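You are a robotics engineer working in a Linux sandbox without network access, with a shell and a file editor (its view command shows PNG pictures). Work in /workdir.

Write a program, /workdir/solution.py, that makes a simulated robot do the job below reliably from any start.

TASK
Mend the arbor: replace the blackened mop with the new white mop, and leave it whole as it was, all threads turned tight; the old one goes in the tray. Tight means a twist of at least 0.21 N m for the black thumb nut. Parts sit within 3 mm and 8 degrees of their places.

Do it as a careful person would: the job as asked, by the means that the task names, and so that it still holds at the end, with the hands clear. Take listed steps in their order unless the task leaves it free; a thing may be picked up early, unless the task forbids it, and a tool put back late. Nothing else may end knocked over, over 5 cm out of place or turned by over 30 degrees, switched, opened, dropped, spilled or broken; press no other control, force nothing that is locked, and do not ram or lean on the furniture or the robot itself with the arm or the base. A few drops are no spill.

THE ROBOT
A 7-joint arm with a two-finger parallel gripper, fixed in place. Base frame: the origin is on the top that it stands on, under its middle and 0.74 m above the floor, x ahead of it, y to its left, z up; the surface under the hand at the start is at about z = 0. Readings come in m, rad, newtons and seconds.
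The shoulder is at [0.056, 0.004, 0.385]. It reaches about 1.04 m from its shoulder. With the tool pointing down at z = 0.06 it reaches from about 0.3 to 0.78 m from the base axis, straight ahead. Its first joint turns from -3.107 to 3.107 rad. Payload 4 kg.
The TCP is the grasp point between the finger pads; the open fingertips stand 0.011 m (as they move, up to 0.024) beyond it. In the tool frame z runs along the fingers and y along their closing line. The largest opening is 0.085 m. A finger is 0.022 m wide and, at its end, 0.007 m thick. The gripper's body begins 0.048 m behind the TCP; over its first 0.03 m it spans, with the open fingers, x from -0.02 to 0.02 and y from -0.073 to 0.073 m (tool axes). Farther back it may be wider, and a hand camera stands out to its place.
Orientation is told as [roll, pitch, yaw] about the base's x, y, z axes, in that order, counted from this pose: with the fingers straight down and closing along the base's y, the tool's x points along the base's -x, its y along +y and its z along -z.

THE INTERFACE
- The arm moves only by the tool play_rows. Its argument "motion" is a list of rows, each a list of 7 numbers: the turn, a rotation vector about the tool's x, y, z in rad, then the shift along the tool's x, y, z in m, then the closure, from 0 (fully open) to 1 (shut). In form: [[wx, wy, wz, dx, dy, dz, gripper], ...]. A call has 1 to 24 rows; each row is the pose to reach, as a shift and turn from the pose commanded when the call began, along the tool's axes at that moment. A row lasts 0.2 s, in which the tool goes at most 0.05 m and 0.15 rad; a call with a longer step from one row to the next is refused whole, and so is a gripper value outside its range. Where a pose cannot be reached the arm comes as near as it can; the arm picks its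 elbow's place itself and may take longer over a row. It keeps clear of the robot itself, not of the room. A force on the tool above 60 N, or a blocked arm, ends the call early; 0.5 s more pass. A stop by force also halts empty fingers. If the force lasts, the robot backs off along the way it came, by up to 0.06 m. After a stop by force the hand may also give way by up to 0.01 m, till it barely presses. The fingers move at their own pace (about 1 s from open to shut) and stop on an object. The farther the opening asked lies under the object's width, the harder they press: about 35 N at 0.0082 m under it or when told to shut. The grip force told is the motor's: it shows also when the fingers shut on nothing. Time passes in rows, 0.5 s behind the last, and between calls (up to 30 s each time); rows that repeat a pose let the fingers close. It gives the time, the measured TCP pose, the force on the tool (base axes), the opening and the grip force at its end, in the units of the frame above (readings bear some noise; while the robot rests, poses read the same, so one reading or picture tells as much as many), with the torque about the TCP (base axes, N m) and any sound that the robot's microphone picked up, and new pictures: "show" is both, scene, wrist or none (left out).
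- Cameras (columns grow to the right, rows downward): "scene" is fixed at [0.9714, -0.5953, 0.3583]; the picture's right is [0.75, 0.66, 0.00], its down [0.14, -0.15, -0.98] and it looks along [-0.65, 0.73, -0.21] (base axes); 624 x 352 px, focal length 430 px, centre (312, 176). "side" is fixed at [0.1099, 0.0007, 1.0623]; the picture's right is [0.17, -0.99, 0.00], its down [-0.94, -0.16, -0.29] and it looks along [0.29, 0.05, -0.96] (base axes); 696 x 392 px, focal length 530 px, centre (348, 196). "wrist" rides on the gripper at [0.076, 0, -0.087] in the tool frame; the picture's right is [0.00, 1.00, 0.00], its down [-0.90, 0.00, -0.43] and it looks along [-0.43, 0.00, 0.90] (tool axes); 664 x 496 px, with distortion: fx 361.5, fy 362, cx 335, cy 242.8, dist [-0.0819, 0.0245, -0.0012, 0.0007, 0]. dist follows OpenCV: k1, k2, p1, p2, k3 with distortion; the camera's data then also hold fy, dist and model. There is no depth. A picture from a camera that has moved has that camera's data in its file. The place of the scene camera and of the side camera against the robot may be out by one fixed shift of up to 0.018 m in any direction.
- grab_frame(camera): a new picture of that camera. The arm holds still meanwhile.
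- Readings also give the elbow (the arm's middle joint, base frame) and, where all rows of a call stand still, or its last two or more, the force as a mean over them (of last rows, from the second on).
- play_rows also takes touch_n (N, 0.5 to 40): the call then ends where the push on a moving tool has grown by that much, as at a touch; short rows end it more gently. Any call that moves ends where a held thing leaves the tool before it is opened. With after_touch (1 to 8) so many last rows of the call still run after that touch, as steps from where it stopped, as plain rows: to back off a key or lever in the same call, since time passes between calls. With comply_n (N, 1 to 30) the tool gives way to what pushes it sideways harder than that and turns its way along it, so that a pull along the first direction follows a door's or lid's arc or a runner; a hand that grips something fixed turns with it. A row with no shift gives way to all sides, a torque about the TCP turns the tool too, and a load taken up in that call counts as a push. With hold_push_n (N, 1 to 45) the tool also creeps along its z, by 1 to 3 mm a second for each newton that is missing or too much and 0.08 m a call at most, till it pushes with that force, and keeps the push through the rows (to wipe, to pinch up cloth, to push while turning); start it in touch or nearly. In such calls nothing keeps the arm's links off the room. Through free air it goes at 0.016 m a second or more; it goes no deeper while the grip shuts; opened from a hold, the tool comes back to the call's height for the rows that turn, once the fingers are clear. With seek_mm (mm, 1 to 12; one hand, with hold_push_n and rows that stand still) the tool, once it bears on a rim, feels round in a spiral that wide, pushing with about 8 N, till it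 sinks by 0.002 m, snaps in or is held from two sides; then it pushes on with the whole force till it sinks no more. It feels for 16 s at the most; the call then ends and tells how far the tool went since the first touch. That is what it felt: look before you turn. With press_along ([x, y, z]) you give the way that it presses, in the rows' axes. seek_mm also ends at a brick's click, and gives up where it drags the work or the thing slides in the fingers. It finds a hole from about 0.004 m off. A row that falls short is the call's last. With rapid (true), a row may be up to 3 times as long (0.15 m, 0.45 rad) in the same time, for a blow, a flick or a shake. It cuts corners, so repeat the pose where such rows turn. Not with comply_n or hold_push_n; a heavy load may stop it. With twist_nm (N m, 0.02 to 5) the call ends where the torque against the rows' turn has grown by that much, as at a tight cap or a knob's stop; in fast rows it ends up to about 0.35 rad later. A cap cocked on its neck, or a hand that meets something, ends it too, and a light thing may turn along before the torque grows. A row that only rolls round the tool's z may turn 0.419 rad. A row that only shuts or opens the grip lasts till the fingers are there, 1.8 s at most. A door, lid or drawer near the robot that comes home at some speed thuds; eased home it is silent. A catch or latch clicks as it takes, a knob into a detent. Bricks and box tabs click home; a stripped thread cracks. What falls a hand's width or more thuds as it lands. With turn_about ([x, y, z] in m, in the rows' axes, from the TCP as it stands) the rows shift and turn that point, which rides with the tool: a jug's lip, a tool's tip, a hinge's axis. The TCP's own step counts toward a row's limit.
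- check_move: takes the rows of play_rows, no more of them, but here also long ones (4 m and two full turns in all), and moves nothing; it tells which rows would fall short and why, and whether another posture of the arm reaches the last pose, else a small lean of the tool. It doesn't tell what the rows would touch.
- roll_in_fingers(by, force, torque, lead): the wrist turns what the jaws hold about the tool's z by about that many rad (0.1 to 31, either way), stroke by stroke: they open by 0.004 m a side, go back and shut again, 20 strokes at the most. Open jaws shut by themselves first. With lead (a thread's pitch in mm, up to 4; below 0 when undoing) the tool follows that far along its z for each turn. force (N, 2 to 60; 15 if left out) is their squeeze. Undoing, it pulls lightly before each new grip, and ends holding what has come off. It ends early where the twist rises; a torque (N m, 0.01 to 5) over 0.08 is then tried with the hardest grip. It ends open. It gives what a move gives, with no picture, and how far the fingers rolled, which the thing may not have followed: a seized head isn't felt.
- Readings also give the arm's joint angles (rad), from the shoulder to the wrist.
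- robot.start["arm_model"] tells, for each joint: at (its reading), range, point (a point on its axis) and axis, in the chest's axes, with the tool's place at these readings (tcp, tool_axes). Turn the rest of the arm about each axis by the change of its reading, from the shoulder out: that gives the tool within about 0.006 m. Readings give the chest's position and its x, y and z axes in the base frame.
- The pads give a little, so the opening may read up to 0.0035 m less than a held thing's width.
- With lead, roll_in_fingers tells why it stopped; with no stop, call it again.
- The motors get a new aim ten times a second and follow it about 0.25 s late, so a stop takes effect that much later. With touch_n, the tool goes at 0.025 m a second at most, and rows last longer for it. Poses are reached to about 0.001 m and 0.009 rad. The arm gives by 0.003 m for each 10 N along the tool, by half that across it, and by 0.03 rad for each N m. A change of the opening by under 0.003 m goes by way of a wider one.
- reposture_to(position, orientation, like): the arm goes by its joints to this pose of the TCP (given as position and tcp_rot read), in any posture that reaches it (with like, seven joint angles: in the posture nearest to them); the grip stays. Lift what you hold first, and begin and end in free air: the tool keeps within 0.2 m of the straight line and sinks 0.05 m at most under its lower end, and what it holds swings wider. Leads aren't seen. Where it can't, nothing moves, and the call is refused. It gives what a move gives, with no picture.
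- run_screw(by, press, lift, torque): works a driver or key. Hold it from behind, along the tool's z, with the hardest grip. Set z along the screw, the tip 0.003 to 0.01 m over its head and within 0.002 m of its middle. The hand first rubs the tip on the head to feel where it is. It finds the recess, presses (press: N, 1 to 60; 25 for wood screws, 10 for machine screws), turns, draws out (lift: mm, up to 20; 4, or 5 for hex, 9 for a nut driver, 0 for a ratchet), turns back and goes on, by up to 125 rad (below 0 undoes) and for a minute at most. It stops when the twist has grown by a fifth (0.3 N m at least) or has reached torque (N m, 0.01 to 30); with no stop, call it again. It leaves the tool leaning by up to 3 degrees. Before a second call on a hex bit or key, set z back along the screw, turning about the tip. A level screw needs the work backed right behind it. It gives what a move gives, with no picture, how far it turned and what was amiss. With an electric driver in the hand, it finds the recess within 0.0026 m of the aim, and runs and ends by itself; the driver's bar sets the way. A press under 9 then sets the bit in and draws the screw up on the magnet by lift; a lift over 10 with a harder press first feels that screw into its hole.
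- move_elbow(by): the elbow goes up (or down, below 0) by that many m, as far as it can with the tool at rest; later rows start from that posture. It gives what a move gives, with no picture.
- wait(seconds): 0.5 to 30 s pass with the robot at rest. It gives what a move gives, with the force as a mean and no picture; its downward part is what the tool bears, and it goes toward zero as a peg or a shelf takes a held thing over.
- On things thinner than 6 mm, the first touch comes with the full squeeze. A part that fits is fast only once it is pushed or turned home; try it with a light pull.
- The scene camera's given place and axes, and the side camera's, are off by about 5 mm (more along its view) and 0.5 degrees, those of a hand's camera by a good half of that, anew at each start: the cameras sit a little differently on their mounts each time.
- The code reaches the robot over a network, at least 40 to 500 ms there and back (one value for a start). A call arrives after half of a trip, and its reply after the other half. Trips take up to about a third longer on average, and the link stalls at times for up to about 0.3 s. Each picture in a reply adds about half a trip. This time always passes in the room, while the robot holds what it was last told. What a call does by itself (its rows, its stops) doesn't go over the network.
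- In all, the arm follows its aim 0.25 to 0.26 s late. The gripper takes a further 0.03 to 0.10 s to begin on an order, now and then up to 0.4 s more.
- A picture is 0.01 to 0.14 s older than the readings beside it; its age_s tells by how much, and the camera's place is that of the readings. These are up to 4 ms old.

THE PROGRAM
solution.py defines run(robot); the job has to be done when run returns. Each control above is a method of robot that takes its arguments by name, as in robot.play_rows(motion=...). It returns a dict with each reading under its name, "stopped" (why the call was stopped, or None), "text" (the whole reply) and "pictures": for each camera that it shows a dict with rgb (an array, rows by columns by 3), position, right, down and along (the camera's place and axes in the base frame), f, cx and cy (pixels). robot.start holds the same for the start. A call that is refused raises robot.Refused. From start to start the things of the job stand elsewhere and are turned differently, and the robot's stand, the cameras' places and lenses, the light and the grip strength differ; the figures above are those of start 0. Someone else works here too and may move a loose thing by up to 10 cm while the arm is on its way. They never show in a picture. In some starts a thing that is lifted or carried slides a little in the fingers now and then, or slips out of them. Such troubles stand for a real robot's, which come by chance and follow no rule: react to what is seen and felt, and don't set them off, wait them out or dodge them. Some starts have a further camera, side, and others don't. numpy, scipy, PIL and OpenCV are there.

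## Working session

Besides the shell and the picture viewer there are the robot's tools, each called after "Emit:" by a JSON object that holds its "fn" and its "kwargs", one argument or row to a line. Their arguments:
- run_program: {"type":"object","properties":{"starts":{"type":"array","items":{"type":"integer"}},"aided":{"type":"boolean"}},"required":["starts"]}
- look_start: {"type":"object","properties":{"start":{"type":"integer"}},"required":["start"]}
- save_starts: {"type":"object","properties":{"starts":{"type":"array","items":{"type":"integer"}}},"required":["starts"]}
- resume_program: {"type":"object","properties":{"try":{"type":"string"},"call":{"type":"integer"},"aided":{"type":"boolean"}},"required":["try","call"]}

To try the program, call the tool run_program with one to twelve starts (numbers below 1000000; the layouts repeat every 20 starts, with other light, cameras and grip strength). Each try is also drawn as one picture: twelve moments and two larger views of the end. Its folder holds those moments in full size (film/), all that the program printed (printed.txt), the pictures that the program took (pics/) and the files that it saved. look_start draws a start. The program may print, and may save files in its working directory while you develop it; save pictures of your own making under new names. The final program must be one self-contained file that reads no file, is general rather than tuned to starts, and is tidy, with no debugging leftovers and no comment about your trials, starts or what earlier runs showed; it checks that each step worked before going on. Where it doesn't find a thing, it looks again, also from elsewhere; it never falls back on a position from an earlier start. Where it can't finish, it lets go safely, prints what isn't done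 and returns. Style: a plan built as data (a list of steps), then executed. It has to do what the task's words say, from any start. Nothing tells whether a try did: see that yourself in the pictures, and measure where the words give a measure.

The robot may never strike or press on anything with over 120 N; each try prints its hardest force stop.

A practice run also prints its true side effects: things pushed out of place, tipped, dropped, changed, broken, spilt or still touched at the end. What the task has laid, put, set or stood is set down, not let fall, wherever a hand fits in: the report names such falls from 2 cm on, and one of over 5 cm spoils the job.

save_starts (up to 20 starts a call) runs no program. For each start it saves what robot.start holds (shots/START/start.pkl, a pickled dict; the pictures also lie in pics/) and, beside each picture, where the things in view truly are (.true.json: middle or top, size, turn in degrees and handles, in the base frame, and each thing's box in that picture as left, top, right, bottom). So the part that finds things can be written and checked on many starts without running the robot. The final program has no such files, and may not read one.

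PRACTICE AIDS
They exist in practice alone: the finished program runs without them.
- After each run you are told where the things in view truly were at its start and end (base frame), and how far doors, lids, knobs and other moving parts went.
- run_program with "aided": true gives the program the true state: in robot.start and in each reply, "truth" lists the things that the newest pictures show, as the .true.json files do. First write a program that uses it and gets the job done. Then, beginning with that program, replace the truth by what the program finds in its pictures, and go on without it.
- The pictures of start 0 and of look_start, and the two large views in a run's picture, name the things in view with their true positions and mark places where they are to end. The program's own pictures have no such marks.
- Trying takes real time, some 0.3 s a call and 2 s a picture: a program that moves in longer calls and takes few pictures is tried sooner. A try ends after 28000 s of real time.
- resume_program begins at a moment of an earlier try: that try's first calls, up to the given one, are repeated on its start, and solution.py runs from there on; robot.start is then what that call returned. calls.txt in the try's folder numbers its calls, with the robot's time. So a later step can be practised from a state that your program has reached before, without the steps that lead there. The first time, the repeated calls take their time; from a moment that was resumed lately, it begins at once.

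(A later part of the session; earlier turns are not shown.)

```bash
cd /workdir && cat dev/parts/10_head* dev/parts/20_things* dev/parts/25_geometry*
```

```text
"""Mend the arbor: swap the blackened mop for the white one and close the stack again.

Everything is found with the wrist camera. Lengths are in metres and angles in radians,
in the base frame. The place of a round part is the middle of its upper face.
"""
from collections import namedtuple

import cv2
import numpy as np
from scipy import ndimage, optimize
from scipy.spatial import cKDTree
from scipy.spatial.transform import Rotation

UP = np.array([0.0, 0.0, 1.0])
TURN = 2 * np.pi


# ---------------------------------------------------------------- what the things are like

# A colour is a box in (brightness, redness, blueness), each a log against the table's grey.
Colour = namedtuple("Colour", "low high")
GREY = Colour((-0.70, -0.015, -0.02), (0.35, 0.013, 0.02))
GREEN = Colour((-1.30, -0.35, -0.22), (0.30, -0.11, -0.03))
RED = Colour((-1.60, 0.40, -0.30), (0.10, 1.50, 0.05))
BRASS = Colour((-1.00, 0.12, -1.30), (0.50, 0.50, -0.45))
CREAM = Colour((-0.15, 0.028, -0.11), (0.90, 0.075, -0.04))
DARK = Colour((-2.20, 0.010, -0.17), (-0.30, 0.130, -0.02))
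STEEL = Colour((-0.45, -0.010, -0.13), (0.90, 0.080, 0.03))
ANY_COLOUR = Colour((-9, -9, -9), (9, 9, 9))

# edges: radii of the circles on the upper face; face: the radius at which it has its colour;
# bite: how far the fingertips reach down its side.
Part = namedtuple("Part", "name radius height edges colour face bite")
NUT = Part("thumb nut", 0.0155, 0.014, (0.0155, 0.0055), DARK, 0.010, 0.0105)
FLANGE = Part("flange", 0.018, 0.010, (0.0178, 0.0057), STEEL, 0.012, 0.0078)
RED_MOP = Part("red mop", 0.025, 0.014, (0.0249, 0.0117, 0.0055), RED, 0.021, 0.011)
SPACER = Part("spacer", 0.011, 0.018, (0.0107, 0.0055), BRASS, 0.008, 0.013)
OLD_MOP = Part("blackened mop", 0.028, 0.016, (0.0279, 0.0117, 0.0055), DARK, 0.025, 0.012)
NEW_MOP = Part("white mop", 0.028, 0.016, (0.0279, 0.0117, 0.0055), CREAM, 0.018, 0.010)
YELLOW_MOP = Part("yellow mop", 0.026, 0.014, (0.0258,), BRASS, 0.018, 0.0)

STACK = (YELLOW_MOP, SPACER, OLD_MOP, SPACER, RED_MOP, FLANGE, NUT)
STACK_FOOT = 0.055
SPINDLE_TOP, SPINDLE_TIP = 0.166, 0.0042
PITCH, THREAD_TURNS = 0.0015, 6.1
BLOCK_HALF, BLOCK_TOP = (0.065, 0.045), 0.030
TRAY_HALF, TRAY_RIM, TRAY_FLOOR = (0.055, 0.055), 0.025, 0.004
LEAFLET_HALF, LEAFLET_TOP, LEAFLET_SLOPE = (0.21, 0.0965), 0.27, 0.5

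# A shape is a list of features: level patches, of which at least a share has their colour.
Feature = namedtuple("Feature", "share patches")
Patch = namedtuple("Patch", "colour z x0 x1 y0 y1")


def box_on_table(colour, z, half):
    """The shape of a coloured box with bare table round it."""
    x, y = np.add(half, 0.01)
    sides = [(-x, x, y, y + 0.02), (-x, x, -y - 0.02, -y), (x, x + 0.02, -y, y), (-x - 0.02, -x, -y, y)]
    return [Feature(1.0, [Patch(colour, z, -half[0], half[0], -half[1], half[1])]),
            Feature(0.7, [Patch(GREY, z, *side) for side in sides])]


def on_leaflet(colour, z, left, right):
    """The patch in which the leaflet's sloping board passes through the height z."""
    y = LEAFLET_SLOPE * z - LEAFLET_HALF[1]
    return Patch(colour, z, left, right, y - 0.005, y + 0.005)


BLOCK_SHAPE = box_on_table(GREEN, 0.018, BLOCK_HALF)
ARBOR_SHAPE = BLOCK_SHAPE + [Feature(0.25, [Patch(RED, 0.130, -0.026, 0.026, -0.026, 0.026)])]
TRAY_SHAPE = box_on_table(RED, 0.013, TRAY_HALF)
LEAFLET_SHAPE = [
    Feature(0.7, [on_leaflet(CREAM, z, -0.21, 0.21) for z in (0.11, 0.17, 0.23)]),
    Feature(1.0, [on_leaflet(GREEN, z, 0.075, 0.165) for z in (0.025, 0.068)]),
    Feature(0.8, [on_leaflet(CREAM, z, *span) for z in (0.025, 0.068)
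                  for span in ((0.0, 0.06), (0.18, 0.21))]),
    Feature(0.9, [Patch(GREY, 0.0, -0.05, 0.25, -0.135, -0.105), on_leaflet(GREY, 0.025, 0.22, 0.26)]),
]


# ---------------------------------------------------------------- geometry

Pose = namedtuple("Pose", "place yaw lean")
CAMERA_PLACE = np.array([0.0763, 0.0, -0.0865])     # in the tool frame


def axes(yaw, lean=0.0):
    """The tool's axes; a lean tips the fingers toward the camera's side."""
    return Rotation.from_euler("xyz", [0, lean, yaw]).as_matrix() @ np.diag([-1.0, 1.0, -1.0])


def heading(yaw):
    return np.array([np.cos(yaw), np.sin(yaw), 0.0])


def azimuth_of(place):
    return np.arctan2(place[1], place[0])


def outward_yaw(place):
    """The yaw at which the camera is on the far side and the wrist mid-way in its range."""
    return azimuth_of(place) + np.pi


def at_height(place, z):
    return np.array([place[0], place[1], z])


def apart(a, b):
    """Level distance."""
    return np.linalg.norm((np.asarray(a) - b)[..., :2], axis=-1)


def ring(radius, count=32):
    angles = np.arange(count) * TURN / count
    return radius * np.column_stack([np.cos(angles), np.sin(angles), np.zeros(count)])


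def grid(middle, reach, step):
    """Level points about a middle, as (rows along y, columns along x, 3)."""
    ticks = step * np.arange(-round(reach / step), round(reach / step) + 1)
    x, y = np.meshgrid(ticks, ticks)
    return middle + np.stack([x, y, np.zeros_like(x)], -1)


def fingertip(width):
    """How far the fingertips stand beyond the TCP at this opening."""
    return np.interp(width, (0.021, 0.030, 0.042, 0.056, 0.0685, 0.085),
                     (0.0242, 0.0235, 0.0223, 0.0199, 0.0169, 0.011))


def finger_balls(width):
    """Balls (x, y, z, radius) in the tool frame that cover the fingers."""
    half, tip = width / 2, fingertip(width)
    finger = [(half + 0.005, tip - 0.006, 0.011), (half + 0.006, tip - 0.018, 0.012),
              (half + 0.008, tip - 0.032, 0.014), (half + 0.014, tip - 0.048, 0.018),
              (half / 2 + 0.034, -0.048, 0.017), (0.052, -0.068, 0.021)]
    return np.array([(0, side * y, z, r) for y, z, r in finger for side in (-1, 1)])


def hand_balls(width):
    """Balls that cover the fingers, the palm, the wrist and what is mounted on it."""
    body = [(0, 0, z, 0.047) for z in (-0.09, -0.14, -0.19, -0.24, -0.29)]
    mounted = [(0.08, 0, -0.10, 0.035), (-0.05, 0, -0.12, 0.03), (0.055, 0, -0.17, 0.05)]
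    return np.vstack([finger_balls(width), body, mounted])
```

```bash
cd /workdir && cat dev/parts/30_view*
```

```text
# ---------------------------------------------------------------- pictures

def tints(rgb):
    """A picture as (brightness, redness, blueness) against its commonest grey, the table."""
    red, green, blue = cv2.split(np.log(cv2.GaussianBlur(rgb.astype(np.float32), (0, 0), 0.8) + 4))
    image = np.dstack([green, red - green, blue - green])
    lit = image[::4, ::4][green[::4, ::4] > np.percentile(green, 30)]
    counts, reds, blues = np.histogram2d(lit[:, 1], lit[:, 2], 60, [(-0.3, 0.3)] * 2)
    i, j = np.unravel_index(ndimage.gaussian_filter(counts, 1).argmax(), counts.shape)
    table = np.hypot(lit[:, 1] - reds[i] - 0.005, lit[:, 2] - blues[j] - 0.005) < 0.025
    return image - np.median(lit[table], axis=0)


def likeness(values, colour):
    """1 where the tints have the colour, fading to 0 just outside it."""
    beyond = np.maximum(np.float32(colour.low) - values, values - np.float32(colour.high))
    return np.clip(1 - (beyond / np.float32([0.1, 0.012, 0.012])).max(-1), 0, 1)


class View:
    """A wrist picture and where it was taken from; `hidden` are balls that block the sight."""

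    def __init__(self, picture, mount, hidden):
        given = np.column_stack([picture[k] for k in ("right", "down", "along")])
        self.given = np.array(picture["position"]), Rotation.from_matrix(given).as_matrix()
        self.focal = np.array([picture["f"], picture.get("fy", picture["f"])])
        self.centre = np.array([picture["cx"], picture["cy"]])
        self.dist = np.array(picture.get("dist", np.zeros(5)), float)
        self.correct(mount)
        self.tints = tints(picture["rgb"])
        self.open = np.ones(self.tints.shape[:2], np.float32)
        for ball in hidden:
            outline = self.pixels(ball[:3] + ring(1.1 * ball[3], 16) @ self.axes.T)
            cv2.fillConvexPoly(self.open, outline.astype(np.int32), 0)

    def correct(self, mount):
        """Applies the camera's shift and turn on its mount (six numbers, in its own axes)."""
        place, given = self.given
        self.eye = place + given @ mount[:3]
        self.axes = given @ Rotation.from_rotvec(mount[3:]).as_matrix()

    def pixels(self, points):
        """Where base points (..., 3) show in the picture."""
        d = (points - self.eye) @ self.axes
        x, y = np.moveaxis(np.clip(d[..., :2] / np.maximum(d[..., 2:], 1e-3), -1.6, 1.6), -1, 0)
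        k1, k2, p1, p2, k3 = self.dist
        rr = x * x + y * y
        gain = 1 + rr * (k1 + rr * (k2 + rr * k3))
        bent = np.stack([x * gain + 2 * p1 * x * y + p2 * (rr + 2 * x * x),
                         y * gain + 2 * p2 * x * y + p1 * (rr + 2 * y * y)], -1)
        return bent * self.focal + self.centre

    def sample(self, image, points):
        """An image of this view at base points (rows, columns, 3); zero outside the picture."""
        return cv2.remap(image, self.pixels(points).astype(np.float32), None, cv2.INTER_LINEAR)

    def shows(self, colour):
        return likeness(cv2.blur(self.tints, (3, 3)), colour) * self.open


def coverage(views, colour, grids, unseen):
    """For each grid of points, the share of the views that see the colour there."""
    shown = [view.shows(colour) for view in views]
    for points in grids:
        seen = sum(view.sample(view.open, points) for view in views)
        told = sum(view.sample(image, points) for view, image in zip(views, shown))
        yield (told + unseen * np.maximum(1 - seen, 0)) / np.maximum(seen, 1)


Spot = namedtuple("Spot", "place yaw score")


def find_shape(views, shape, near, reach, step, turn):
    """The spot within reach of `near` where the views best show a shape that repeats by `turn`."""
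    patches = [patch for feature in shape for patch in feature.patches]
    size = max(np.hypot(max(-p.x0, p.x1), max(-p.y0, p.y1)) for p in patches)
    cells, kernel = grid(at_height(near, 0), reach + size, step), grid(np.zeros(3), size, step)
    layers = {}
    for colour in {p.colour for p in patches}:
        heights = sorted({p.z for p in patches if p.colour == colour})
        found = coverage(views, colour, [cells + z * UP for z in heights], unseen=0.1)
        layers.update({(colour, z): layer for z, layer in zip(heights, found)})
    allowed = (apart(cells, near) <= reach) & (apart(cells, 0) < 0.95)
    best = Spot(None, 0.0, -1.0)
    for yaw in np.arange(0, turn, np.radians(5)):
        x, y = kernel @ heading(yaw), kernel @ heading(yaw + TURN / 4)
        score = 1.0
        for feature in shape:
            masks = {}
            for p in feature.patches:
                inside = (np.clip(np.minimum(x - p.x0, p.x1 - x) / step + 0.5, 0, 1)
                          * np.clip(np.minimum(y - p.y0, p.y1 - y) / step + 0.5, 0, 1))
                masks[p[:2]] = masks.get(p[:2], 0) + inside / inside.sum()
            share = sum(cv2.filter2D(layers[key], -1, mask) for key, mask in masks.items())
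            score = score * np.minimum(share / len(feature.patches) / feature.share, 1)
        score = cv2.GaussianBlur(score, (0, 0), 0.005 / step) * allowed
        if score.max() > best.score:
            best = Spot(cells.reshape(-1, 3)[score.argmax()], yaw, float(score.max()))
    DBG('shape', len(shape), best.place, best.yaw, best.score)  # DEV
    return best


def edge_contrast(view, circles, centres, gap):
    """From 0 to 1, how plainly the view shows the circles (radius, rise) about each centre."""
    total = 0
    for radius, rise in circles:
        inner, outer = (view.sample(view.tints, centres[:, None] + ring(r, 24) + rise * UP)
                        for r in (radius - gap, radius + gap))
        change = np.linalg.norm(inner - outer, axis=-1)
        total += (change / (change + 0.15)).mean(1)
    return total / len(circles)


def fit_circles(view, circles, centre):
    """Refines the centre of level circles from their edges.

    Also gives by what share they look too large, and the share of their length that fits.
    """
    spokes = ring(1.0, 64)
    scale = 0.0
    for window in (0.0018, 0.0010):
        offsets = np.linspace(-window, window, 25)
        terms, misses, weights = [], [], []
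        for radius, rise in circles:
            points = spokes[:, None] * (radius * (1 + scale) + offsets)[:, None]
            profile = view.sample(view.tints, centre + rise * UP + points)
            in_sight = view.sample(view.open, centre + rise * UP + points).min(1)
            slope = np.linalg.norm(ndimage.gaussian_filter1d(
                profile, 0.0003 / (offsets[1] - offsets[0]), axis=1, order=1, mode="nearest"), axis=-1)
            peak, change = slope.argmax(1), slope.sum(1)
            terms.append(np.column_stack([spokes[:, :2], np.full(len(spokes), radius)]))
            misses.append(offsets[peak])
            weights.append(in_sight * change / (change + 0.1) * (abs(peak - 12) < 10))
        terms, misses, weights = map(np.concatenate, (terms, misses, weights))
        fix = np.zeros(3)
        for spread in (0.001, 0.0006, 0.0004, 0.0003):
            trust = np.sqrt(weights / (1 + ((misses - terms @ fix) / spread) ** 2))
            fix = np.linalg.lstsq(terms * trust[:, None], misses * trust, rcond=None)[0]
        centre, scale = centre + at_height(fix, 0), scale + fix[2]
    return centre, scale, float(np.mean((weights > 0.4) & (abs(misses - terms @ fix) < 0.0005)))


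Sighting = namedtuple("Sighting", "place scale quality")


def find_part(view, part, near, reach, more=()):
    """A part lying flat within reach of `near` and at its height, or None.

    `more` are further circles (radius, rise) that go with it.
    """
    circles = [(radius, 0.0) for radius in part.edges] + list(more)
    step = 0.001 if reach < 0.03 else 0.002
    face = np.float32(abs(apart(grid(np.zeros(3), part.face, step), 0) - part.face) < 0.6 * step)
    cells = grid(near, reach + part.face, step)
    coloured = view.sample(likeness(view.tints, part.colour) * view.open, cells)
    share = cv2.filter2D(coloured, -1, face / face.sum())
    likely = (share > 0.4) & (apart(cells, near) <= reach)
    if not likely.any():
        return None
    centres, share = cells[likely], share[likely]
    contrast = np.concatenate([edge_contrast(view, circles, some, step)
                               for some in np.array_split(centres, len(centres) // 4000 + 1)])
    best = np.argmax(contrast * np.sqrt(share))
    place, scale, fit = fit_circles(view, circles, centres[best])
    quality = float(contrast[best] * fit)
    DBG('part', part.name, place, contrast[best], share[best], scale, fit)  # DEV
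    return Sighting(place, scale, quality) if quality > 0.33 and abs(scale) < 0.09 else None


def stack_top(stack):
    return STACK_FOOT + sum(part.height for part in stack)


def find_stack(view, stack, rise, near, reach):
    """The top part of a stack, `rise` above its seat: by itself, the part under it and the spindle."""
    top, z = stack[-1], stack_top(stack) + rise
    more = [(SPINDLE_TIP, SPINDLE_TOP - z)] if z < SPINDLE_TOP else []
    if stack[-2].radius > top.radius + 0.005:
        more.append((stack[-2].edges[0], -top.height))
    return find_part(view, top, at_height(near, z), reach, more)


def solve_mount(sightings):
    """The camera's shift and turn on its mount, from still things seen from several sides.

    `sightings` has a list of (view, place seen) for each thing.
    """
    pixels = [[view.pixels(place) for view, place in seen] for seen in sightings]

    def misses(guess):
        rows = [guess[:3] / 0.003 * 0.3, guess[3:6] / 0.006 * 0.3]
        for seen, marks, xy in zip(sightings, pixels, guess[6:].reshape(-1, 2)):
            for (view, place), mark in zip(seen, marks):
                view.correct(guess[:6])
                rows.append(view.pixels(at_height(xy, place[2])) - mark)
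        return np.concatenate(rows)

    first = np.concatenate([np.zeros(6)] + [seen[-1][1][:2] for seen in sightings])
    return optimize.least_squares(misses, first, loss="soft_l1", f_scale=0.6, x_scale=0.001).x[:6]
```

```bash
cd /workdir && cat dev/parts/40_arm* dev/parts/50_bench*
```

```text
# ---------------------------------------------------------------- the arm

class Trouble(Exception):
    """Something didn't go as planned; the step may be tried again."""


def between(start, goal, step, turn_step=0.14):
    """The poses from one to another, without the first, on an arc round the robot's base."""
    a, b = (np.array([azimuth_of(p.place), apart(p.place, 0), p.place[2], p.yaw, p.lean]) for p in (start, goal))
    length = np.linalg.norm((b - a)[:3] * [max(a[1], b[1]), 1, 1])
    count = int(np.ceil(max(length / step, np.linalg.norm((b - a)[3:]) / turn_step, 1)))
    return [Pose(radius * heading(azimuth) + z * UP, yaw, lean)
            for azimuth, radius, z, yaw, lean in np.linspace(a, b, count + 1)[1:]]


class Arm:
    """Moves the arm in poses of the base frame.

    Rows count from the pose last commanded, so that pose is kept here. The arm ends a little
    off it after a fast move and close to it after a slow one.
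    """

    def __init__(self, robot):
        self.robot, self.reading = robot, robot.start
        self.closure = 0.0
        self.pose = Pose(self.place, self.reading["tcp_rot"][2], 0.0)
        self.adrift = True
        self.camera_errors = []

    @property
    def place(self):
        return np.array(self.reading["position"])

    @property
    def axes(self):
        return Rotation.from_euler("xyz", self.reading["tcp_rot"]).as_matrix() @ axes(0.0)

    @property
    def width(self):
        return self.reading["width"]

    def picture(self):
        """A wrist picture, with the steady error taken out of the camera's given place."""
        picture = self.robot.grab_frame(camera="wrist")["pictures"]["wrist"]
        self.camera_errors.append(picture["position"] - self.place - self.axes @ CAMERA_PLACE)
        return {**picture, "position": picture["position"] - np.median(self.camera_errors, axis=0)}

    def rows(self, poses):
        back, rows, turn = axes(self.pose.yaw, self.pose.lean).T, [], np.zeros(3)
        for pose in poses:
            short = Rotation.from_matrix(back @ axes(pose.yaw, pose.lean)).as_rotvec()
            long = short * (1 - TURN / max(np.linalg.norm(short), 1e-9))
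            turn = short if np.linalg.norm(short - turn) <= np.linalg.norm(long - turn) + 1e-6 else long
            rows.append(np.hstack([turn, back @ (pose.place - self.pose.place), self.closure]).tolist())
        return rows

    def reaches(self, poses):
        """Whether the arm can go through these poses from where it is."""
        way = [self.pose]
        for pose in poses:
            way += between(way[-1], pose, 0.2, 0.8)
        return "every row is in reach" in self.robot.check_move(motion=self.rows(way[1:25]))["text"]

    def move(self, goal, step=0.04, turn_step=0.14, **limit):
        """Goes straight to a pose. Returns True if the limit given (touch_n, twist_nm) ended it."""
        poses = between(self.pose, goal, step, turn_step)
        for first in range(0, len(poses), 24):
            some = poses[first:first + 24]
            self.reading = self.robot.play_rows(motion=self.rows(some), **limit)
            why = self.reading["stopped"] or ("out of reach" in self.reading["text"] and "out of reach")
            if not why:
                self.pose = some[-1]
            elif "touch_n" in limit and "row's line" in self.reading["text"]:
                line = some[-1].place - self.pose.place
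                gone = (self.place - self.pose.place) @ line / (line @ line)
                self.pose = self.pose._replace(place=self.pose.place + gone * line)
                return True
            else:
                self.adopt_reading([self.pose] + some)
                if "twist_nm" in limit and "torque grew" in why:
                    return True
                raise Trouble(f"the arm {why}")
        return False

    def adopt_reading(self, way):
        """After a stop somewhere on this way, the measured pose counts as commanded."""
        pose = min(way, key=lambda p: np.linalg.norm(axes(p.yaw, p.lean) - self.axes))
        off = (self.reading["tcp_rot"][2] - pose.yaw + np.pi) % TURN - np.pi
        self.pose, self.adrift = Pose(self.place, pose.yaw + off, pose.lean), True

    def lift_to(self, z, step=0.04, **limit):
        return self.move(self.pose._replace(place=at_height(self.pose.place, z)), step, **limit)

    def feel_to(self, z, newtons):
        """Goes slowly up or down. Returns True if it met something on the way."""
        return self.lift_to(z, 0.005, touch_n=newtons)

    def screw(self, axis, angle, turn_step=0.4, **limit):
        """Turns about an upright axis and follows the thread: a positive angle undoes."""
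        z = self.pose.place[2] + PITCH * angle / TURN
        return self.move(Pose(at_height(axis, z), self.pose.yaw + angle, 0.0), 1.0, turn_step, **limit)

    def seek(self):
        """Feels round for the hole of a held part that bears on the spindle, and pushes it on."""
        self.reading = self.robot.play_rows(motion=self.rows([self.pose] * 3), hold_push_n=6, seek_mm=4)
        self.adopt_reading([self.pose])

    def set_fingers(self, width):
        self.closure = float(np.clip((0.0852 - width) / 0.0855, 0, 1))
        self.reading = self.robot.play_rows(motion=self.rows([self.pose]))

    def rest(self):
        self.reading = self.robot.wait(seconds=0.5)

    def reposture(self, pose, like=None):
        """Goes to a pose by the joints, which also makes the commanded pose known exactly."""
        like = like or [azimuth_of(pose.place), 0.6, 0.0, 1.1, 0.0, 1.4, pose.yaw - outward_yaw(pose.place)]
        self.reading = self.robot.reposture_to(
            position=pose.place.tolist(), like=[float(angle) for angle in like],
            orientation=[0.0, float(pose.lean), float((pose.yaw + np.pi) % TURN - np.pi)])
        self.pose, self.adrift = pose, False
        if self.reading["stopped"]:
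            self.adopt_reading([pose])
            raise Trouble(f"the arm {self.reading['stopped']}")

    def anchor(self):
        """In free air, makes the commanded pose known again after a stop."""
        if self.adrift:
            self.reposture(self.pose, like=list(self.reading["joint angles"]))

    def raise_elbow(self):
        """Brings the elbow back over the arm if turning the hand has swung it aside."""
        side = heading(outward_yaw(self.pose.place) + TURN / 4)
        if abs(side @ self.reading["elbow"]) > 0.09:
            self.reading = self.robot.move_elbow(by=0.2)


# ---------------------------------------------------------------- what is known of the bench

def box_points(spot, half, z):
    x, y = np.meshgrid(np.linspace(-half[0], half[0], 15), np.linspace(-half[1], half[1], 15))
    return (at_height(spot.place, z) + np.outer(x, heading(spot.yaw))
            + np.outer(y, heading(spot.yaw + TURN / 4)))


def leaflet_points(spot):
    """The leaflet's board and the strut behind it."""
    along, back = heading(spot.yaw), heading(spot.yaw + TURN / 4)
    half, depth = LEAFLET_HALF
    peak = LEAFLET_SLOPE * LEAFLET_TOP - depth
    return np.array([spot.place + x * along + y * back + z * UP
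                     for x in np.linspace(-half, half, 29) for z in np.linspace(0, LEAFLET_TOP, 19)
                     for y in (LEAFLET_SLOPE * z - depth, depth + (peak - depth) * z / LEAFLET_TOP)])


class Bench:
    """Where the things were last seen."""

    def __init__(self):
        self.arbor = self.tray = self.leaflet = None
        self.stack = list(STACK)
        self.nut_rise = 0.0
        self.lying = {}
        self.overview = []

    @property
    def rise(self):
        """How far the top part of the stack is above its seat."""
        return self.nut_rise if self.stack[-1] is NUT else 0.0

    @property
    def top(self):
        return at_height(self.arbor.place, stack_top(self.stack) + self.rise)

    def in_tray(self, place, margin=0.0):
        d = place - self.tray.place
        return max(abs(d @ heading(self.tray.yaw + k * TURN / 4)) for k in (0, 1)) < TRAY_HALF[0] - margin

    def stack_balls(self):
        """Balls (x, y, z, radius) that cover what is on the spindle."""
        return np.array([[*self.arbor.place[:2], z, 0.028]
                         for z in np.arange(0.06, stack_top(self.stack), 0.015)])

    def solids(self, without=()):
        """Points on everything that the hand must keep off."""
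        clouds = {part: np.vstack([place + ring(part.radius, 16), place])
                  for part, place in self.lying.items()}
        clouds["arbor"] = np.vstack(
            [box_points(self.arbor, BLOCK_HALF, BLOCK_TOP)]
            + [at_height(self.arbor.place, z) + ring(0.028, 16)
               for z in np.arange(0.04, stack_top(self.stack) + 0.005, 0.01)]
            + [[at_height(self.arbor.place, z)] for z in np.linspace(0.09, SPINDLE_TOP, 9)])
        if self.tray:
            clouds["tray"] = box_points(self.tray, TRAY_HALF, TRAY_RIM)
        if self.leaflet:
            clouds["leaflet"] = leaflet_points(self.leaflet)
        return cKDTree(np.vstack([[-UP]] + [c for name, c in clouds.items() if name not in without]))

    def parking_place(self):
        """A place on bare table near the arbor with room for the hand."""
        step = 0.005
        cells = grid(at_height(self.arbor.place, 0), 0.36, step)
        bare = ndimage.median_filter(next(coverage(self.overview, GREY, [cells], 0.0)), 3) > 0.55
        room = np.minimum(ndimage.distance_transform_edt(np.pad(bare, 1))[1:-1, 1:-1] * step,
                          self.solids().query(cells + 0.02 * UP)[0])
        headroom = self.solids().query(cells + 0.13 * UP)[0]
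        lack = (np.maximum(0.07 - room, 0) + np.maximum(0.12 - headroom, 0)
                + np.maximum(abs(apart(cells, 0) - 0.53) - 0.14, 0))
        cost = np.where(room > 0.04, apart(cells, self.arbor.place) + 8 * lack, np.inf)
        if not np.isfinite(cost.min()):
            raise Trouble("no free place was seen on the table")
        return cells.reshape(-1, 3)[cost.argmin()]


def clearance(solids, poses, width):
    """The least gap between the hand, in any of these poses, and the solids."""
    balls = hand_balls(width)
    centres = np.array([pose.place + balls[:, :3] @ axes(pose.yaw, pose.lean).T for pose in poses])
    return float((solids.query(centres)[0] - balls[:, 3]).min())
```

```bash
cd /workdir && cat dev/parts/60_job*
```

```text
# ---------------------------------------------------------------- the job

SURVEY_HEIGHT = 0.42
HOVER = 0.21                # a held part passes over the spindle at this height of the TCP
LOW_LOOK = 0.09
LOOK_BACK = 0.045           # the hand stands back so far to see past what it holds
DEEP_LEAN = 0.6             # keeps the palm off the spindle while the fingers reach the old mop
LOWEST_ON_SPINDLE = 0.1175  # the upright palm meets the spindle at this height of the TCP
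RUNNING_TWIST, FINAL_TWIST, PROOF_TWIST, STUCK_TWIST = 0.17, 0.36, 0.30, 0.7
TRIES = 6

# lean: of the hand; offset: from the TCP to the part's place, in the tool's axes;
# scale: how large the part looked when it was taken.
Grasp = namedtuple("Grasp", "part lean offset scale")


def planned_grasp(part):
    if part is OLD_MOP:
        return Grasp(part, DEEP_LEAN, axes(0.0, DEEP_LEAN).T @ [-0.003, 0.0, -0.0083], 0.0)
    return Grasp(part, 0.0, np.array([0.0, 0.0, fingertip(2 * part.radius) - part.bite]), 0.0)


def pose_for(grasp, place, yaw):
    """The pose in which this grasp has its part at the place."""
    return Pose(place - axes(yaw, grasp.lean) @ grasp.offset, yaw, grasp.lean)


def survey_pose(place):
    """High above a place, as nearly as the hand can still turn freely."""
    over = np.clip(apart(place, 0), 0.42, 0.58) * heading(azimuth_of(place))
    return Pose(at_height(over, SURVEY_HEIGHT), outward_yaw(place), 0.0)


def look_pose(pose, z, back=LOOK_BACK):
    return pose._replace(place=at_height(pose.place + back * heading(pose.yaw), z))


class Job:
    """The steps of the plan and the skills that they are made of."""

    def __init__(self, robot):
        self.arm, self.bench = Arm(robot), Bench()
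        self.mount = np.zeros(6)
        self.held = None
        self.lost = {}

    # ---- moving and looking

    def look(self, picture=None, mask_stack=False):
        balls = finger_balls(self.arm.width)
        if self.held:
            part = self.held.part
            middle = self.held.offset - self.arm.axes[2] * part.height / 2
            balls = np.vstack([balls, [*middle, np.hypot(part.radius, part.height / 2)]])
        balls[:, :3] = self.arm.place + balls[:, :3] @ self.arm.axes.T
        if mask_stack:
            balls = np.vstack([balls, self.bench.stack_balls()])
        return View(picture or self.arm.picture(), self.mount, balls)

    def check_held(self):
        if self.held and abs(self.arm.width - 2 * self.held.part.radius) > 0.004:
            raise Trouble(f"the {self.held.part.name} isn't between the fingers")

    def travel(self, goal):
        """Goes up, across at a height that clears everything, and down."""
        arm, solids = self.arm, self.bench.solids()
        for z in (HOVER, 0.28, 0.36):
            start, end = (p._replace(place=at_height(p.place, max(z, p.place[2]))) for p in (arm.pose, goal))
            ends = min(clearance(solids, [pose], arm.width) for pose in (start, end))
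            if clearance(solids, between(start, end, 0.02), arm.width) > min(ends - 0.003, 0.025):
                break
        for pose in (start, end, goal):
            if np.abs(np.hstack(pose) - np.hstack(arm.pose)).max() > 1e-4:
                arm.move(pose)
                self.check_held()
            if pose is start:
                arm.anchor()

    def rise_over(self, place):
        """Goes high above a place and into the usual posture, with the elbow up."""
        if self.arm.pose.place[2] < 0.35:
            self.arm.lift_to(0.35)
        self.arm.reposture(survey_pose(place))

    def choose_yaw(self, grasp, place, without, back=LOOK_BACK):
        """The yaw for working at a place: clear of the other things, in reach, easy on the wrist."""
        easiest = 1.2 if grasp.lean else 0.0    # leaning outward would fold the wrist straight
        solids, width = self.bench.solids(without), 2 * grasp.part.radius + 0.02
        options = []
        for turn in np.linspace(-2.4, 2.4, 17):
            pose = pose_for(grasp, place, outward_yaw(place) + turn)
            way = [look_pose(pose, HOVER, back), look_pose(pose, HOVER, 0.0), pose]
            low = look_pose(pose, max(LOW_LOOK, pose.place[2]))
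            gap = clearance(solids, way + [low] + between(way[1], pose, 0.02), width)
            options.append((0.003 * abs(abs(turn) - easiest) - min(gap, 0.03), pose.yaw, way))
        for _, yaw, way in sorted(options, key=lambda option: option[0]):
            if self.arm.reaches([look_pose(self.arm.pose, max(HOVER, self.arm.pose.place[2]), 0.0)] + way):
                return yaw
        raise Trouble(f"the place for the {grasp.part.name} is out of reach")

    def nut_sweep(self):
        """The lowest and highest yaw between which the hand can turn round the nut."""
        top, solids = self.bench.top, self.bench.solids(without=["arbor"])
        yaws = outward_yaw(top) + np.linspace(-2.25, 2.25, 31)
        gaps = np.array([clearance(solids, [Pose(top + 0.012 * UP, yaw, 0.0)], 0.045) for yaw in yaws])
        runs = ndimage.label(gaps >= min(0.015, np.median(gaps)))[0]
        longest = yaws[runs == np.bincount(runs)[1:].argmax() + 1]
        return longest[0], longest[-1]

    # ---- finding things

    def views_round(self, place):
        """Three views from high above a place, with the hand turned between them."""
        self.rise_over(place)
        pose, views = self.arm.pose, []
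        for turn in (0.0, -2.0, 2.0):
            self.arm.move(pose._replace(yaw=pose.yaw + turn), 1.0, 0.4)
            views.append(self.look())
        return views

    def find_arbor(self):
        """Finds the arbor roughly, from where the hand starts or from along the table."""
        picture = self.arm.robot.start["pictures"].get("wrist")
        for azimuth in (None, azimuth_of(self.arm.place), 0.3, 1.0, -0.5, 1.7, -1.2):
            if azimuth is not None:
                self.rise_over(0.55 * heading(azimuth))
            view = self.look(picture if azimuth is None else None)
            spot = find_shape([view], ARBOR_SHAPE, self.arm.place, 0.7, 0.007, np.pi)
            if spot.score > 0.25:
                self.bench.arbor = spot
                return
        raise Trouble("the arbor wasn't found")

    def survey(self):
        """Finds the arbor, the tray, the leaflet and every loose part; looks further afield if it must."""
        bench, views = self.bench, []
        centre, wanted = bench.arbor.place, [*bench.lying, *self.lost]
        for aside in (np.zeros(3), *ring(0.25, 4)):
            views += self.views_round(centre + aside)
            arbor = find_shape(views, BLOCK_SHAPE, bench.arbor.place, 0.16, 0.004, np.pi)
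            tray = find_shape(views, TRAY_SHAPE, centre, 0.6, 0.006, TURN / 4)
            if arbor.score > 0.33:
                bench.arbor = arbor
            if tray.score > 0.4:
                bench.tray = tray
            wanted = [part for part in wanted if not self.spot_part(views, part)]
            if arbor.score > 0.33 and tray.score > 0.4 and not wanted:
                break
        else:
            raise Trouble("not everything was found on the table")
        if not bench.overview:
            leaflet = find_shape(views, LEAFLET_SHAPE, centre, 0.7, 0.01, TURN)
            bench.leaflet = leaflet if leaflet.score > 0.12 else None
        bench.overview = views

    def spot_part(self, views, part):
        """Looks for a loose part in the views, first near where it was last known to be."""
        bench = self.bench
        near = at_height({**bench.lying, **self.lost}[part], part.height)
        for reach in (0.14, 0.55):
            seen = [s for s in (find_part(view, part, near, reach) for view in views) if s]
            seen = [s for s in seen if apart(s.place, bench.arbor.place) > 0.05]
            agreeing = max(([s for s in seen if apart(s.place, one.place) < 0.014] for one in seen),
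                           key=lambda group: sum(s.quality for s in group), default=[])
            if len(agreeing) > 1:
                place = np.mean([s.place for s in agreeing], axis=0)
                bench.lying[part] = place + TRAY_FLOOR * UP * bool(bench.tray and bench.in_tray(place))
                self.lost.pop(part, None)
                return True
        return False

    def see_stack(self, yaw):
        """Looks at the spindle from close by and notes where it is. Returns the picture."""
        bench = self.bench
        for _ in range(3):
            self.travel(look_pose(Pose(bench.top, yaw, 0.0), HOVER))
            picture = self.arm.picture()
            view = self.look(picture)
            seen = find_stack(view, bench.stack, bench.rise, bench.top, 0.02)
            if seen:
                bench.arbor = bench.arbor._replace(place=at_height(seen.place, 0))
                return picture
            block = find_shape([view], BLOCK_SHAPE, bench.top, 0.14, 0.004, np.pi)
            if block.score < 0.2 or apart(block.place, bench.top) < 0.015:
                break
            bench.arbor = block
        raise Trouble(f"the {bench.stack[-1].name} wasn't seen on the spindle")

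    def see_lying(self, part, yaw):
        """Looks at a loose part from close by and notes where it is."""
        bench = self.bench
        pose = look_pose(Pose(bench.lying[part], yaw, 0.0), LOW_LOOK, 0.03)
        if apart(pose.place, self.arm.pose.place) < 0.05:
            self.arm.lift_to(LOW_LOOK, 0.02)
            self.arm.move(pose, 0.02)
        else:
            self.travel(pose)
        seen = find_part(self.look(mask_stack=True), part, bench.lying[part], 0.02)
        if not seen:
            raise Trouble(f"the {part.name} isn't where it was")
        bench.lying[part] = seen.place

    def see_tray(self, yaw, lean):
        bench = self.bench
        self.travel(look_pose(Pose(bench.tray.place, yaw, lean), HOVER, 0.12))
        view = self.look()
        tray = find_shape([view], TRAY_SHAPE, bench.tray.place, 0.04, 0.002, TURN / 4)
        if tray.score < 0.5:
            raise Trouble("the tray isn't where it was")
        bench.tray = tray
        return view

    def see_held(self, picture):
        """The camera's place, the held part's (both in the tool frame) and how large it looks."""
        view, part = View(picture, self.mount, []), self.held.part._replace(colour=ANY_COLOUR)
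        seen = find_part(view, part, self.arm.place + self.arm.axes @ self.held.offset, 0.012)
        if not seen:
            raise Trouble(f"the {self.held.part.name} doesn't sit square in the fingers")
        eye, place = (CAMERA_PLACE + self.arm.axes.T @ (p - view.given[0]) for p in (view.eye, seen.place))
        return eye, place, seen.scale

    # ---- taking

    def close_on(self, part, place, yaw):
        """Comes down over a part with open fingers and grips it."""
        arm, grasp = self.arm, planned_grasp(part)
        pose = pose_for(grasp, place, yaw)
        arm.move(look_pose(pose, arm.pose.place[2], 0.0), 0.012)
        if arm.pose.place[2] > place[2] + 0.06:
            arm.lift_to(place[2] + 0.06, 0.012, touch_n=8)
        if arm.feel_to(pose.place[2], 8) and arm.place[2] > pose.place[2] + 0.002:
            raise Trouble(f"the fingers met something above the {part.name}")
        self.grip(part)
        return grasp

    def grip(self, part):
        self.arm.set_fingers(2 * part.radius - 0.012)
        if abs(self.arm.width - 2 * part.radius) > 0.004:
            raise Trouble(f"the fingers didn't close on the {part.name}")

    def open_for(self, part):
        self.arm.closure = float((0.0852 - 2 * part.radius - 0.018) / 0.0855)

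    def take_from_spindle(self, part):
        arm, bench = self.arm, self.bench
        yaw = self.choose_yaw(planned_grasp(part), bench.top, without=["arbor"])
        self.open_for(part)
        self.see_stack(yaw)
        self.held = self.close_on(part, bench.top, yaw)
        bench.stack.pop()
        if arm.feel_to(HOVER, 12):
            raise Trouble(f"the {part.name} caught on the spindle")
        self.check_held()

    def take_from_table(self, part):
        arm, bench = self.arm, self.bench
        yaw = self.choose_yaw(planned_grasp(part), bench.lying[part], without=[part])
        self.open_for(part)
        self.see_lying(part, yaw)
        self.held = self.close_on(part, bench.lying[part], yaw)
        del bench.lying[part]
        _, offset, scale = self.see_held(arm.picture())
        self.held = self.held._replace(offset=offset, scale=scale)

    # ---- putting

    def let_go(self, gap=0.012):
        self.arm.set_fingers(2 * self.held.part.radius + gap)
        self.held = None

    def lower_onto(self, place, yaw):
        """Sets the held part's lower face down at a place, by touch."""
        arm, part = self.arm, self.held.part
        pose = pose_for(self.held, place + part.height * UP, yaw)
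        arm.move(look_pose(pose, arm.pose.place[2], 0.0), 0.02)
        arm.lift_to(pose.place[2] + 0.035, 0.025)
        touched = arm.feel_to(pose.place[2] - 0.008, 3)
        self.check_held()
        if not touched or arm.place[2] > pose.place[2] + 0.008:
            raise Trouble(f"the {part.name} didn't come to rest at the right height")

    def put_on_table(self):
        bench, part = self.bench, self.held.part
        place = bench.parking_place()
        yaw = self.choose_yaw(self.held, place + part.height * UP, without=[])
        self.travel(look_pose(pose_for(self.held, place, yaw), LOW_LOOK))
        round_it = np.stack([place + ring(r) for r in np.linspace(0.005, part.radius + 0.015, 5)])
        if next(coverage([self.look()], GREY, [round_it], 1.0)).mean() < 0.6:
            raise Trouble("something lies at the place chosen on the table")
        self.lower_onto(place, yaw)
        self.let_go()
        bench.lying[part] = place + part.height * UP
        self.see_lying(part, yaw)

    def put_in_tray(self):
        bench, part, lean = self.bench, self.held.part, self.held.lean
        floor = at_height(bench.tray.place, TRAY_FLOOR)
        yaw = self.choose_yaw(self.held, floor + part.height * UP, without=["tray"], back=0.12)
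        self.see_tray(yaw, lean)
        floor = at_height(bench.tray.place, TRAY_FLOOR)
        self.lower_onto(floor, yaw)
        round_it = np.stack([floor + ring(r) for r in (0.040, 0.046)])
        view = self.look()
        if view.sample(view.shows(RED), round_it).sum() < 0.5 * view.sample(view.open, round_it).sum():
            raise Trouble("the tray isn't under the hand")
        self.let_go(0.010)
        bench.lying[part] = floor + part.height * UP
        self.arm.lift_to(LOW_LOOK, 0.012)
        seen = find_part(self.see_tray(yaw, lean), part, bench.lying[part], 0.028)
        if not seen:
            raise Trouble(f"the {part.name} wasn't seen in the tray")
        bench.lying[part] = seen.place
        self.rise_over(bench.arbor.place)

    def put_on_spindle(self):
        arm, bench, part = self.arm, self.bench, self.held.part
        seat = stack_top(bench.stack) + part.height + (PITCH * THREAD_TURNS if part is NUT else 0.0)
        yaw = self.choose_yaw(self.held, at_height(bench.top, max(seat, 0.12)), without=["arbor"])
        eye, offset, scale = self.see_held(self.see_stack(yaw))
        grasp = self.held._replace(offset=eye + (offset - eye) * (1 + self.held.scale) / (1 + scale))
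        DBG('hold', part.name, self.held.offset * 1e3, offset * 1e3, grasp.offset * 1e3)  # DEV
        pose = pose_for(grasp, at_height(bench.top, seat), yaw)
        home = max(pose.place[2], LOWEST_ON_SPINDLE)
        arm.move(look_pose(pose, HOVER, 0.0), 0.006)
        touched = arm.feel_to(home - 0.005, 5)
        if touched and arm.place[2] > home + 0.003:
            arm.seek()
        self.check_held()
        if not touched or arm.place[2] > home + 0.003:
            raise Trouble(f"the {part.name} didn't go home on the spindle")
        self.let_go()
        bench.stack.append(part)
        bench.nut_rise = PITCH * THREAD_TURNS
        arm.lift_to(HOVER, 0.02)
        self.see_stack(yaw)

    # ---- the steps of the plan

    def look_round(self):
        """Finds all things, and from several looks at the nut learns how the camera sits."""
        bench = self.bench
        self.find_arbor()
        self.lost[NEW_MOP] = bench.arbor.place
        self.survey()
        low, high = self.nut_sweep()
        views = list(bench.overview)
        for yaw in (high, (low + high) / 2, low):
            views.append(self.look(self.see_stack(yaw)))
            if low < yaw < high:
                self.arm.raise_elbow()
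        for _ in range(2):
            nut = [(view, find_stack(view, STACK, 0.0, bench.top, 0.015)) for view in views]
            mop = [(view, find_part(view, NEW_MOP, bench.lying[NEW_MOP], 0.015)) for view in views]
            seen = [[(view, s.place) for view, s in each if s] for each in (nut, mop)]
            self.mount = solve_mount([each for each in seen if len(each) > 1])
            for view in views:
                view.correct(self.mount)
        DBG('mount', self.mount * 1e3, [len(each) for each in seen], np.ptp([p for _, p in seen[0]], axis=0) * 1e3)  # DEV
        if len(seen[0]) < 4 or np.ptp([place for _, place in seen[0]], axis=0).max() > 0.003:
            raise Trouble("the looks at the nut don't agree")

    def unscrew(self):
        """Undoes the nut stroke by stroke and lifts it off."""
        arm, bench = self.arm, self.bench
        if NUT not in bench.stack:
            return
        low, high = self.nut_sweep()
        self.open_for(NUT)
        self.see_stack(low)
        grasp, axis = self.close_on(NUT, bench.top, low), bench.top
        angle = (THREAD_TURNS + 0.35 - bench.nut_rise / PITCH) * TURN
        strokes = int(np.ceil(angle / (high - low)))
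        for done in range(1, strokes + 8):
            turn = angle / strokes if done <= strokes else high - low
            if arm.screw(axis, turn, twist_nm=STUCK_TWIST):
                raise Trouble("the nut is stuck")
            bench.nut_rise = min(bench.nut_rise + PITCH * turn / TURN, PITCH * THREAD_TURNS)
            if done >= strokes:
                z = arm.pose.place[2]
                if not arm.feel_to(z + 0.006, 6):
                    break
                arm.lift_to(z, 0.002)
            self.swing_open(axis, low)
        else:
            raise Trouble("the nut doesn't come off")
        self.held = grasp
        bench.stack.pop()
        arm.feel_to(HOVER, 12)
        self.check_held()

    def swing_open(self, axis, yaw):
        """Lets the nut go, turns the hand round it and takes it again."""
        self.arm.set_fingers(2 * NUT.radius + 0.011)
        self.arm.move(Pose(at_height(axis, self.arm.pose.place[2]), yaw, 0.0), 1.0, 0.4)
        self.grip(NUT)

    def carry(self, part, to):
        """Brings a part, from wherever it is, to the table, the tray or the spindle."""
        bench = self.bench
        on_spindle = bench.stack[-1] is part and len(bench.stack) > 2
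        if self.held is None:
            if part in bench.lying and to == ("tray" if bench.in_tray(bench.lying[part]) else "table"):
                return
            if part in bench.lying:
                self.take_from_table(part)
            elif on_spindle and to == "spindle":
                self.see_stack(self.choose_yaw(planned_grasp(part), bench.top + 0.03 * UP, ["arbor"]))
                return
            else:
                self.take_from_spindle(part)
        {"table": self.put_on_table, "tray": self.put_in_tray, "spindle": self.put_on_spindle}[to]()

    def tighten(self):
        """Runs the nut down stroke by stroke, turns it tight and tries it once more."""
        arm, bench = self.arm, self.bench
        low, high = self.nut_sweep()
        self.open_for(NUT)
        self.see_stack(high)
        self.close_on(NUT, bench.top, high)
        axis, lowest = bench.top, pose_for(planned_grasp(NUT), stack_top(bench.stack) * UP, 0.0).place[2]
        arm.lift_to(arm.pose.place[2] - 0.0007)
        for _ in range(int((THREAD_TURNS + 4) * TURN / (high - low))):
            z, seated = arm.pose.place[2], arm.screw(axis, low - arm.pose.yaw, twist_nm=RUNNING_TWIST)
            bench.nut_rise = max(bench.nut_rise + arm.pose.place[2] - z, 0.0)
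            if seated:
                if arm.pose.yaw < low + 1.2:
                    self.swing_open(axis, low + 1.2)
                if (arm.screw(axis, -1.0, 0.03, twist_nm=FINAL_TWIST)
                        and arm.screw(axis, -0.15, 0.02, twist_nm=PROOF_TWIST)):
                    break
            arm.set_fingers(2 * NUT.radius + 0.011)
            arm.move(Pose(at_height(axis, max(arm.pose.place[2], lowest)), high, 0.0), 1.0, 0.4)
            self.grip(NUT)
        else:
            raise Trouble("the nut doesn't come tight")
        arm.set_fingers(2 * NUT.radius + 0.014)
        arm.lift_to(HOVER, 0.02)
        DBG('tight', bench.nut_rise)  # DEV
        bench.nut_rise = 0.0
        self.see_stack(outward_yaw(axis))

    def stand_clear(self):
        """Checks from above that the old mop is still in the tray."""
        self.survey()
        self.carry(OLD_MOP, "tray")
        self.travel(look_pose(self.arm.pose, SURVEY_HEIGHT, 0.0))

    # ---- after trouble

    def recover(self):
        """Frees the hand, finds out what became of a held part and looks at everything again."""
        arm, bench = self.arm, self.bench
        arm.rest()
        dropped = None
        if self.held and abs(arm.width - 2 * self.held.part.radius) > 0.004:
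            dropped, self.held = self.held.part, None
        if not self.held:
            arm.set_fingers(min(arm.width + 0.012, 0.085))
        if arm.pose.place[2] < HOVER:
            arm.feel_to(HOVER, 25)
        if dropped:
            self.lost[dropped] = arm.place
            if apart(arm.place, bench.arbor.place) < 0.02:
                self.open_for(dropped)
                yaw = outward_yaw(bench.top)
                self.travel(look_pose(Pose(bench.top, yaw, 0.0), HOVER))
                rise = PITCH * THREAD_TURNS if dropped is NUT else 0.0
                if find_stack(self.look(), bench.stack + [dropped], rise, bench.top, 0.01):
                    bench.stack.append(dropped)
                    bench.nut_rise = rise
                    del self.lost[dropped]
                    return
        if bench.overview:
            self.survey()

    def give_up(self):
        """Sets down what is held and leaves the hand clear of everything."""
        for action in (lambda: self.held and self.put_on_table(), self.recover):
            try:
                action()
            except (Trouble, self.arm.robot.Refused) as trouble:
                print(f"While letting go: {trouble}")
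```

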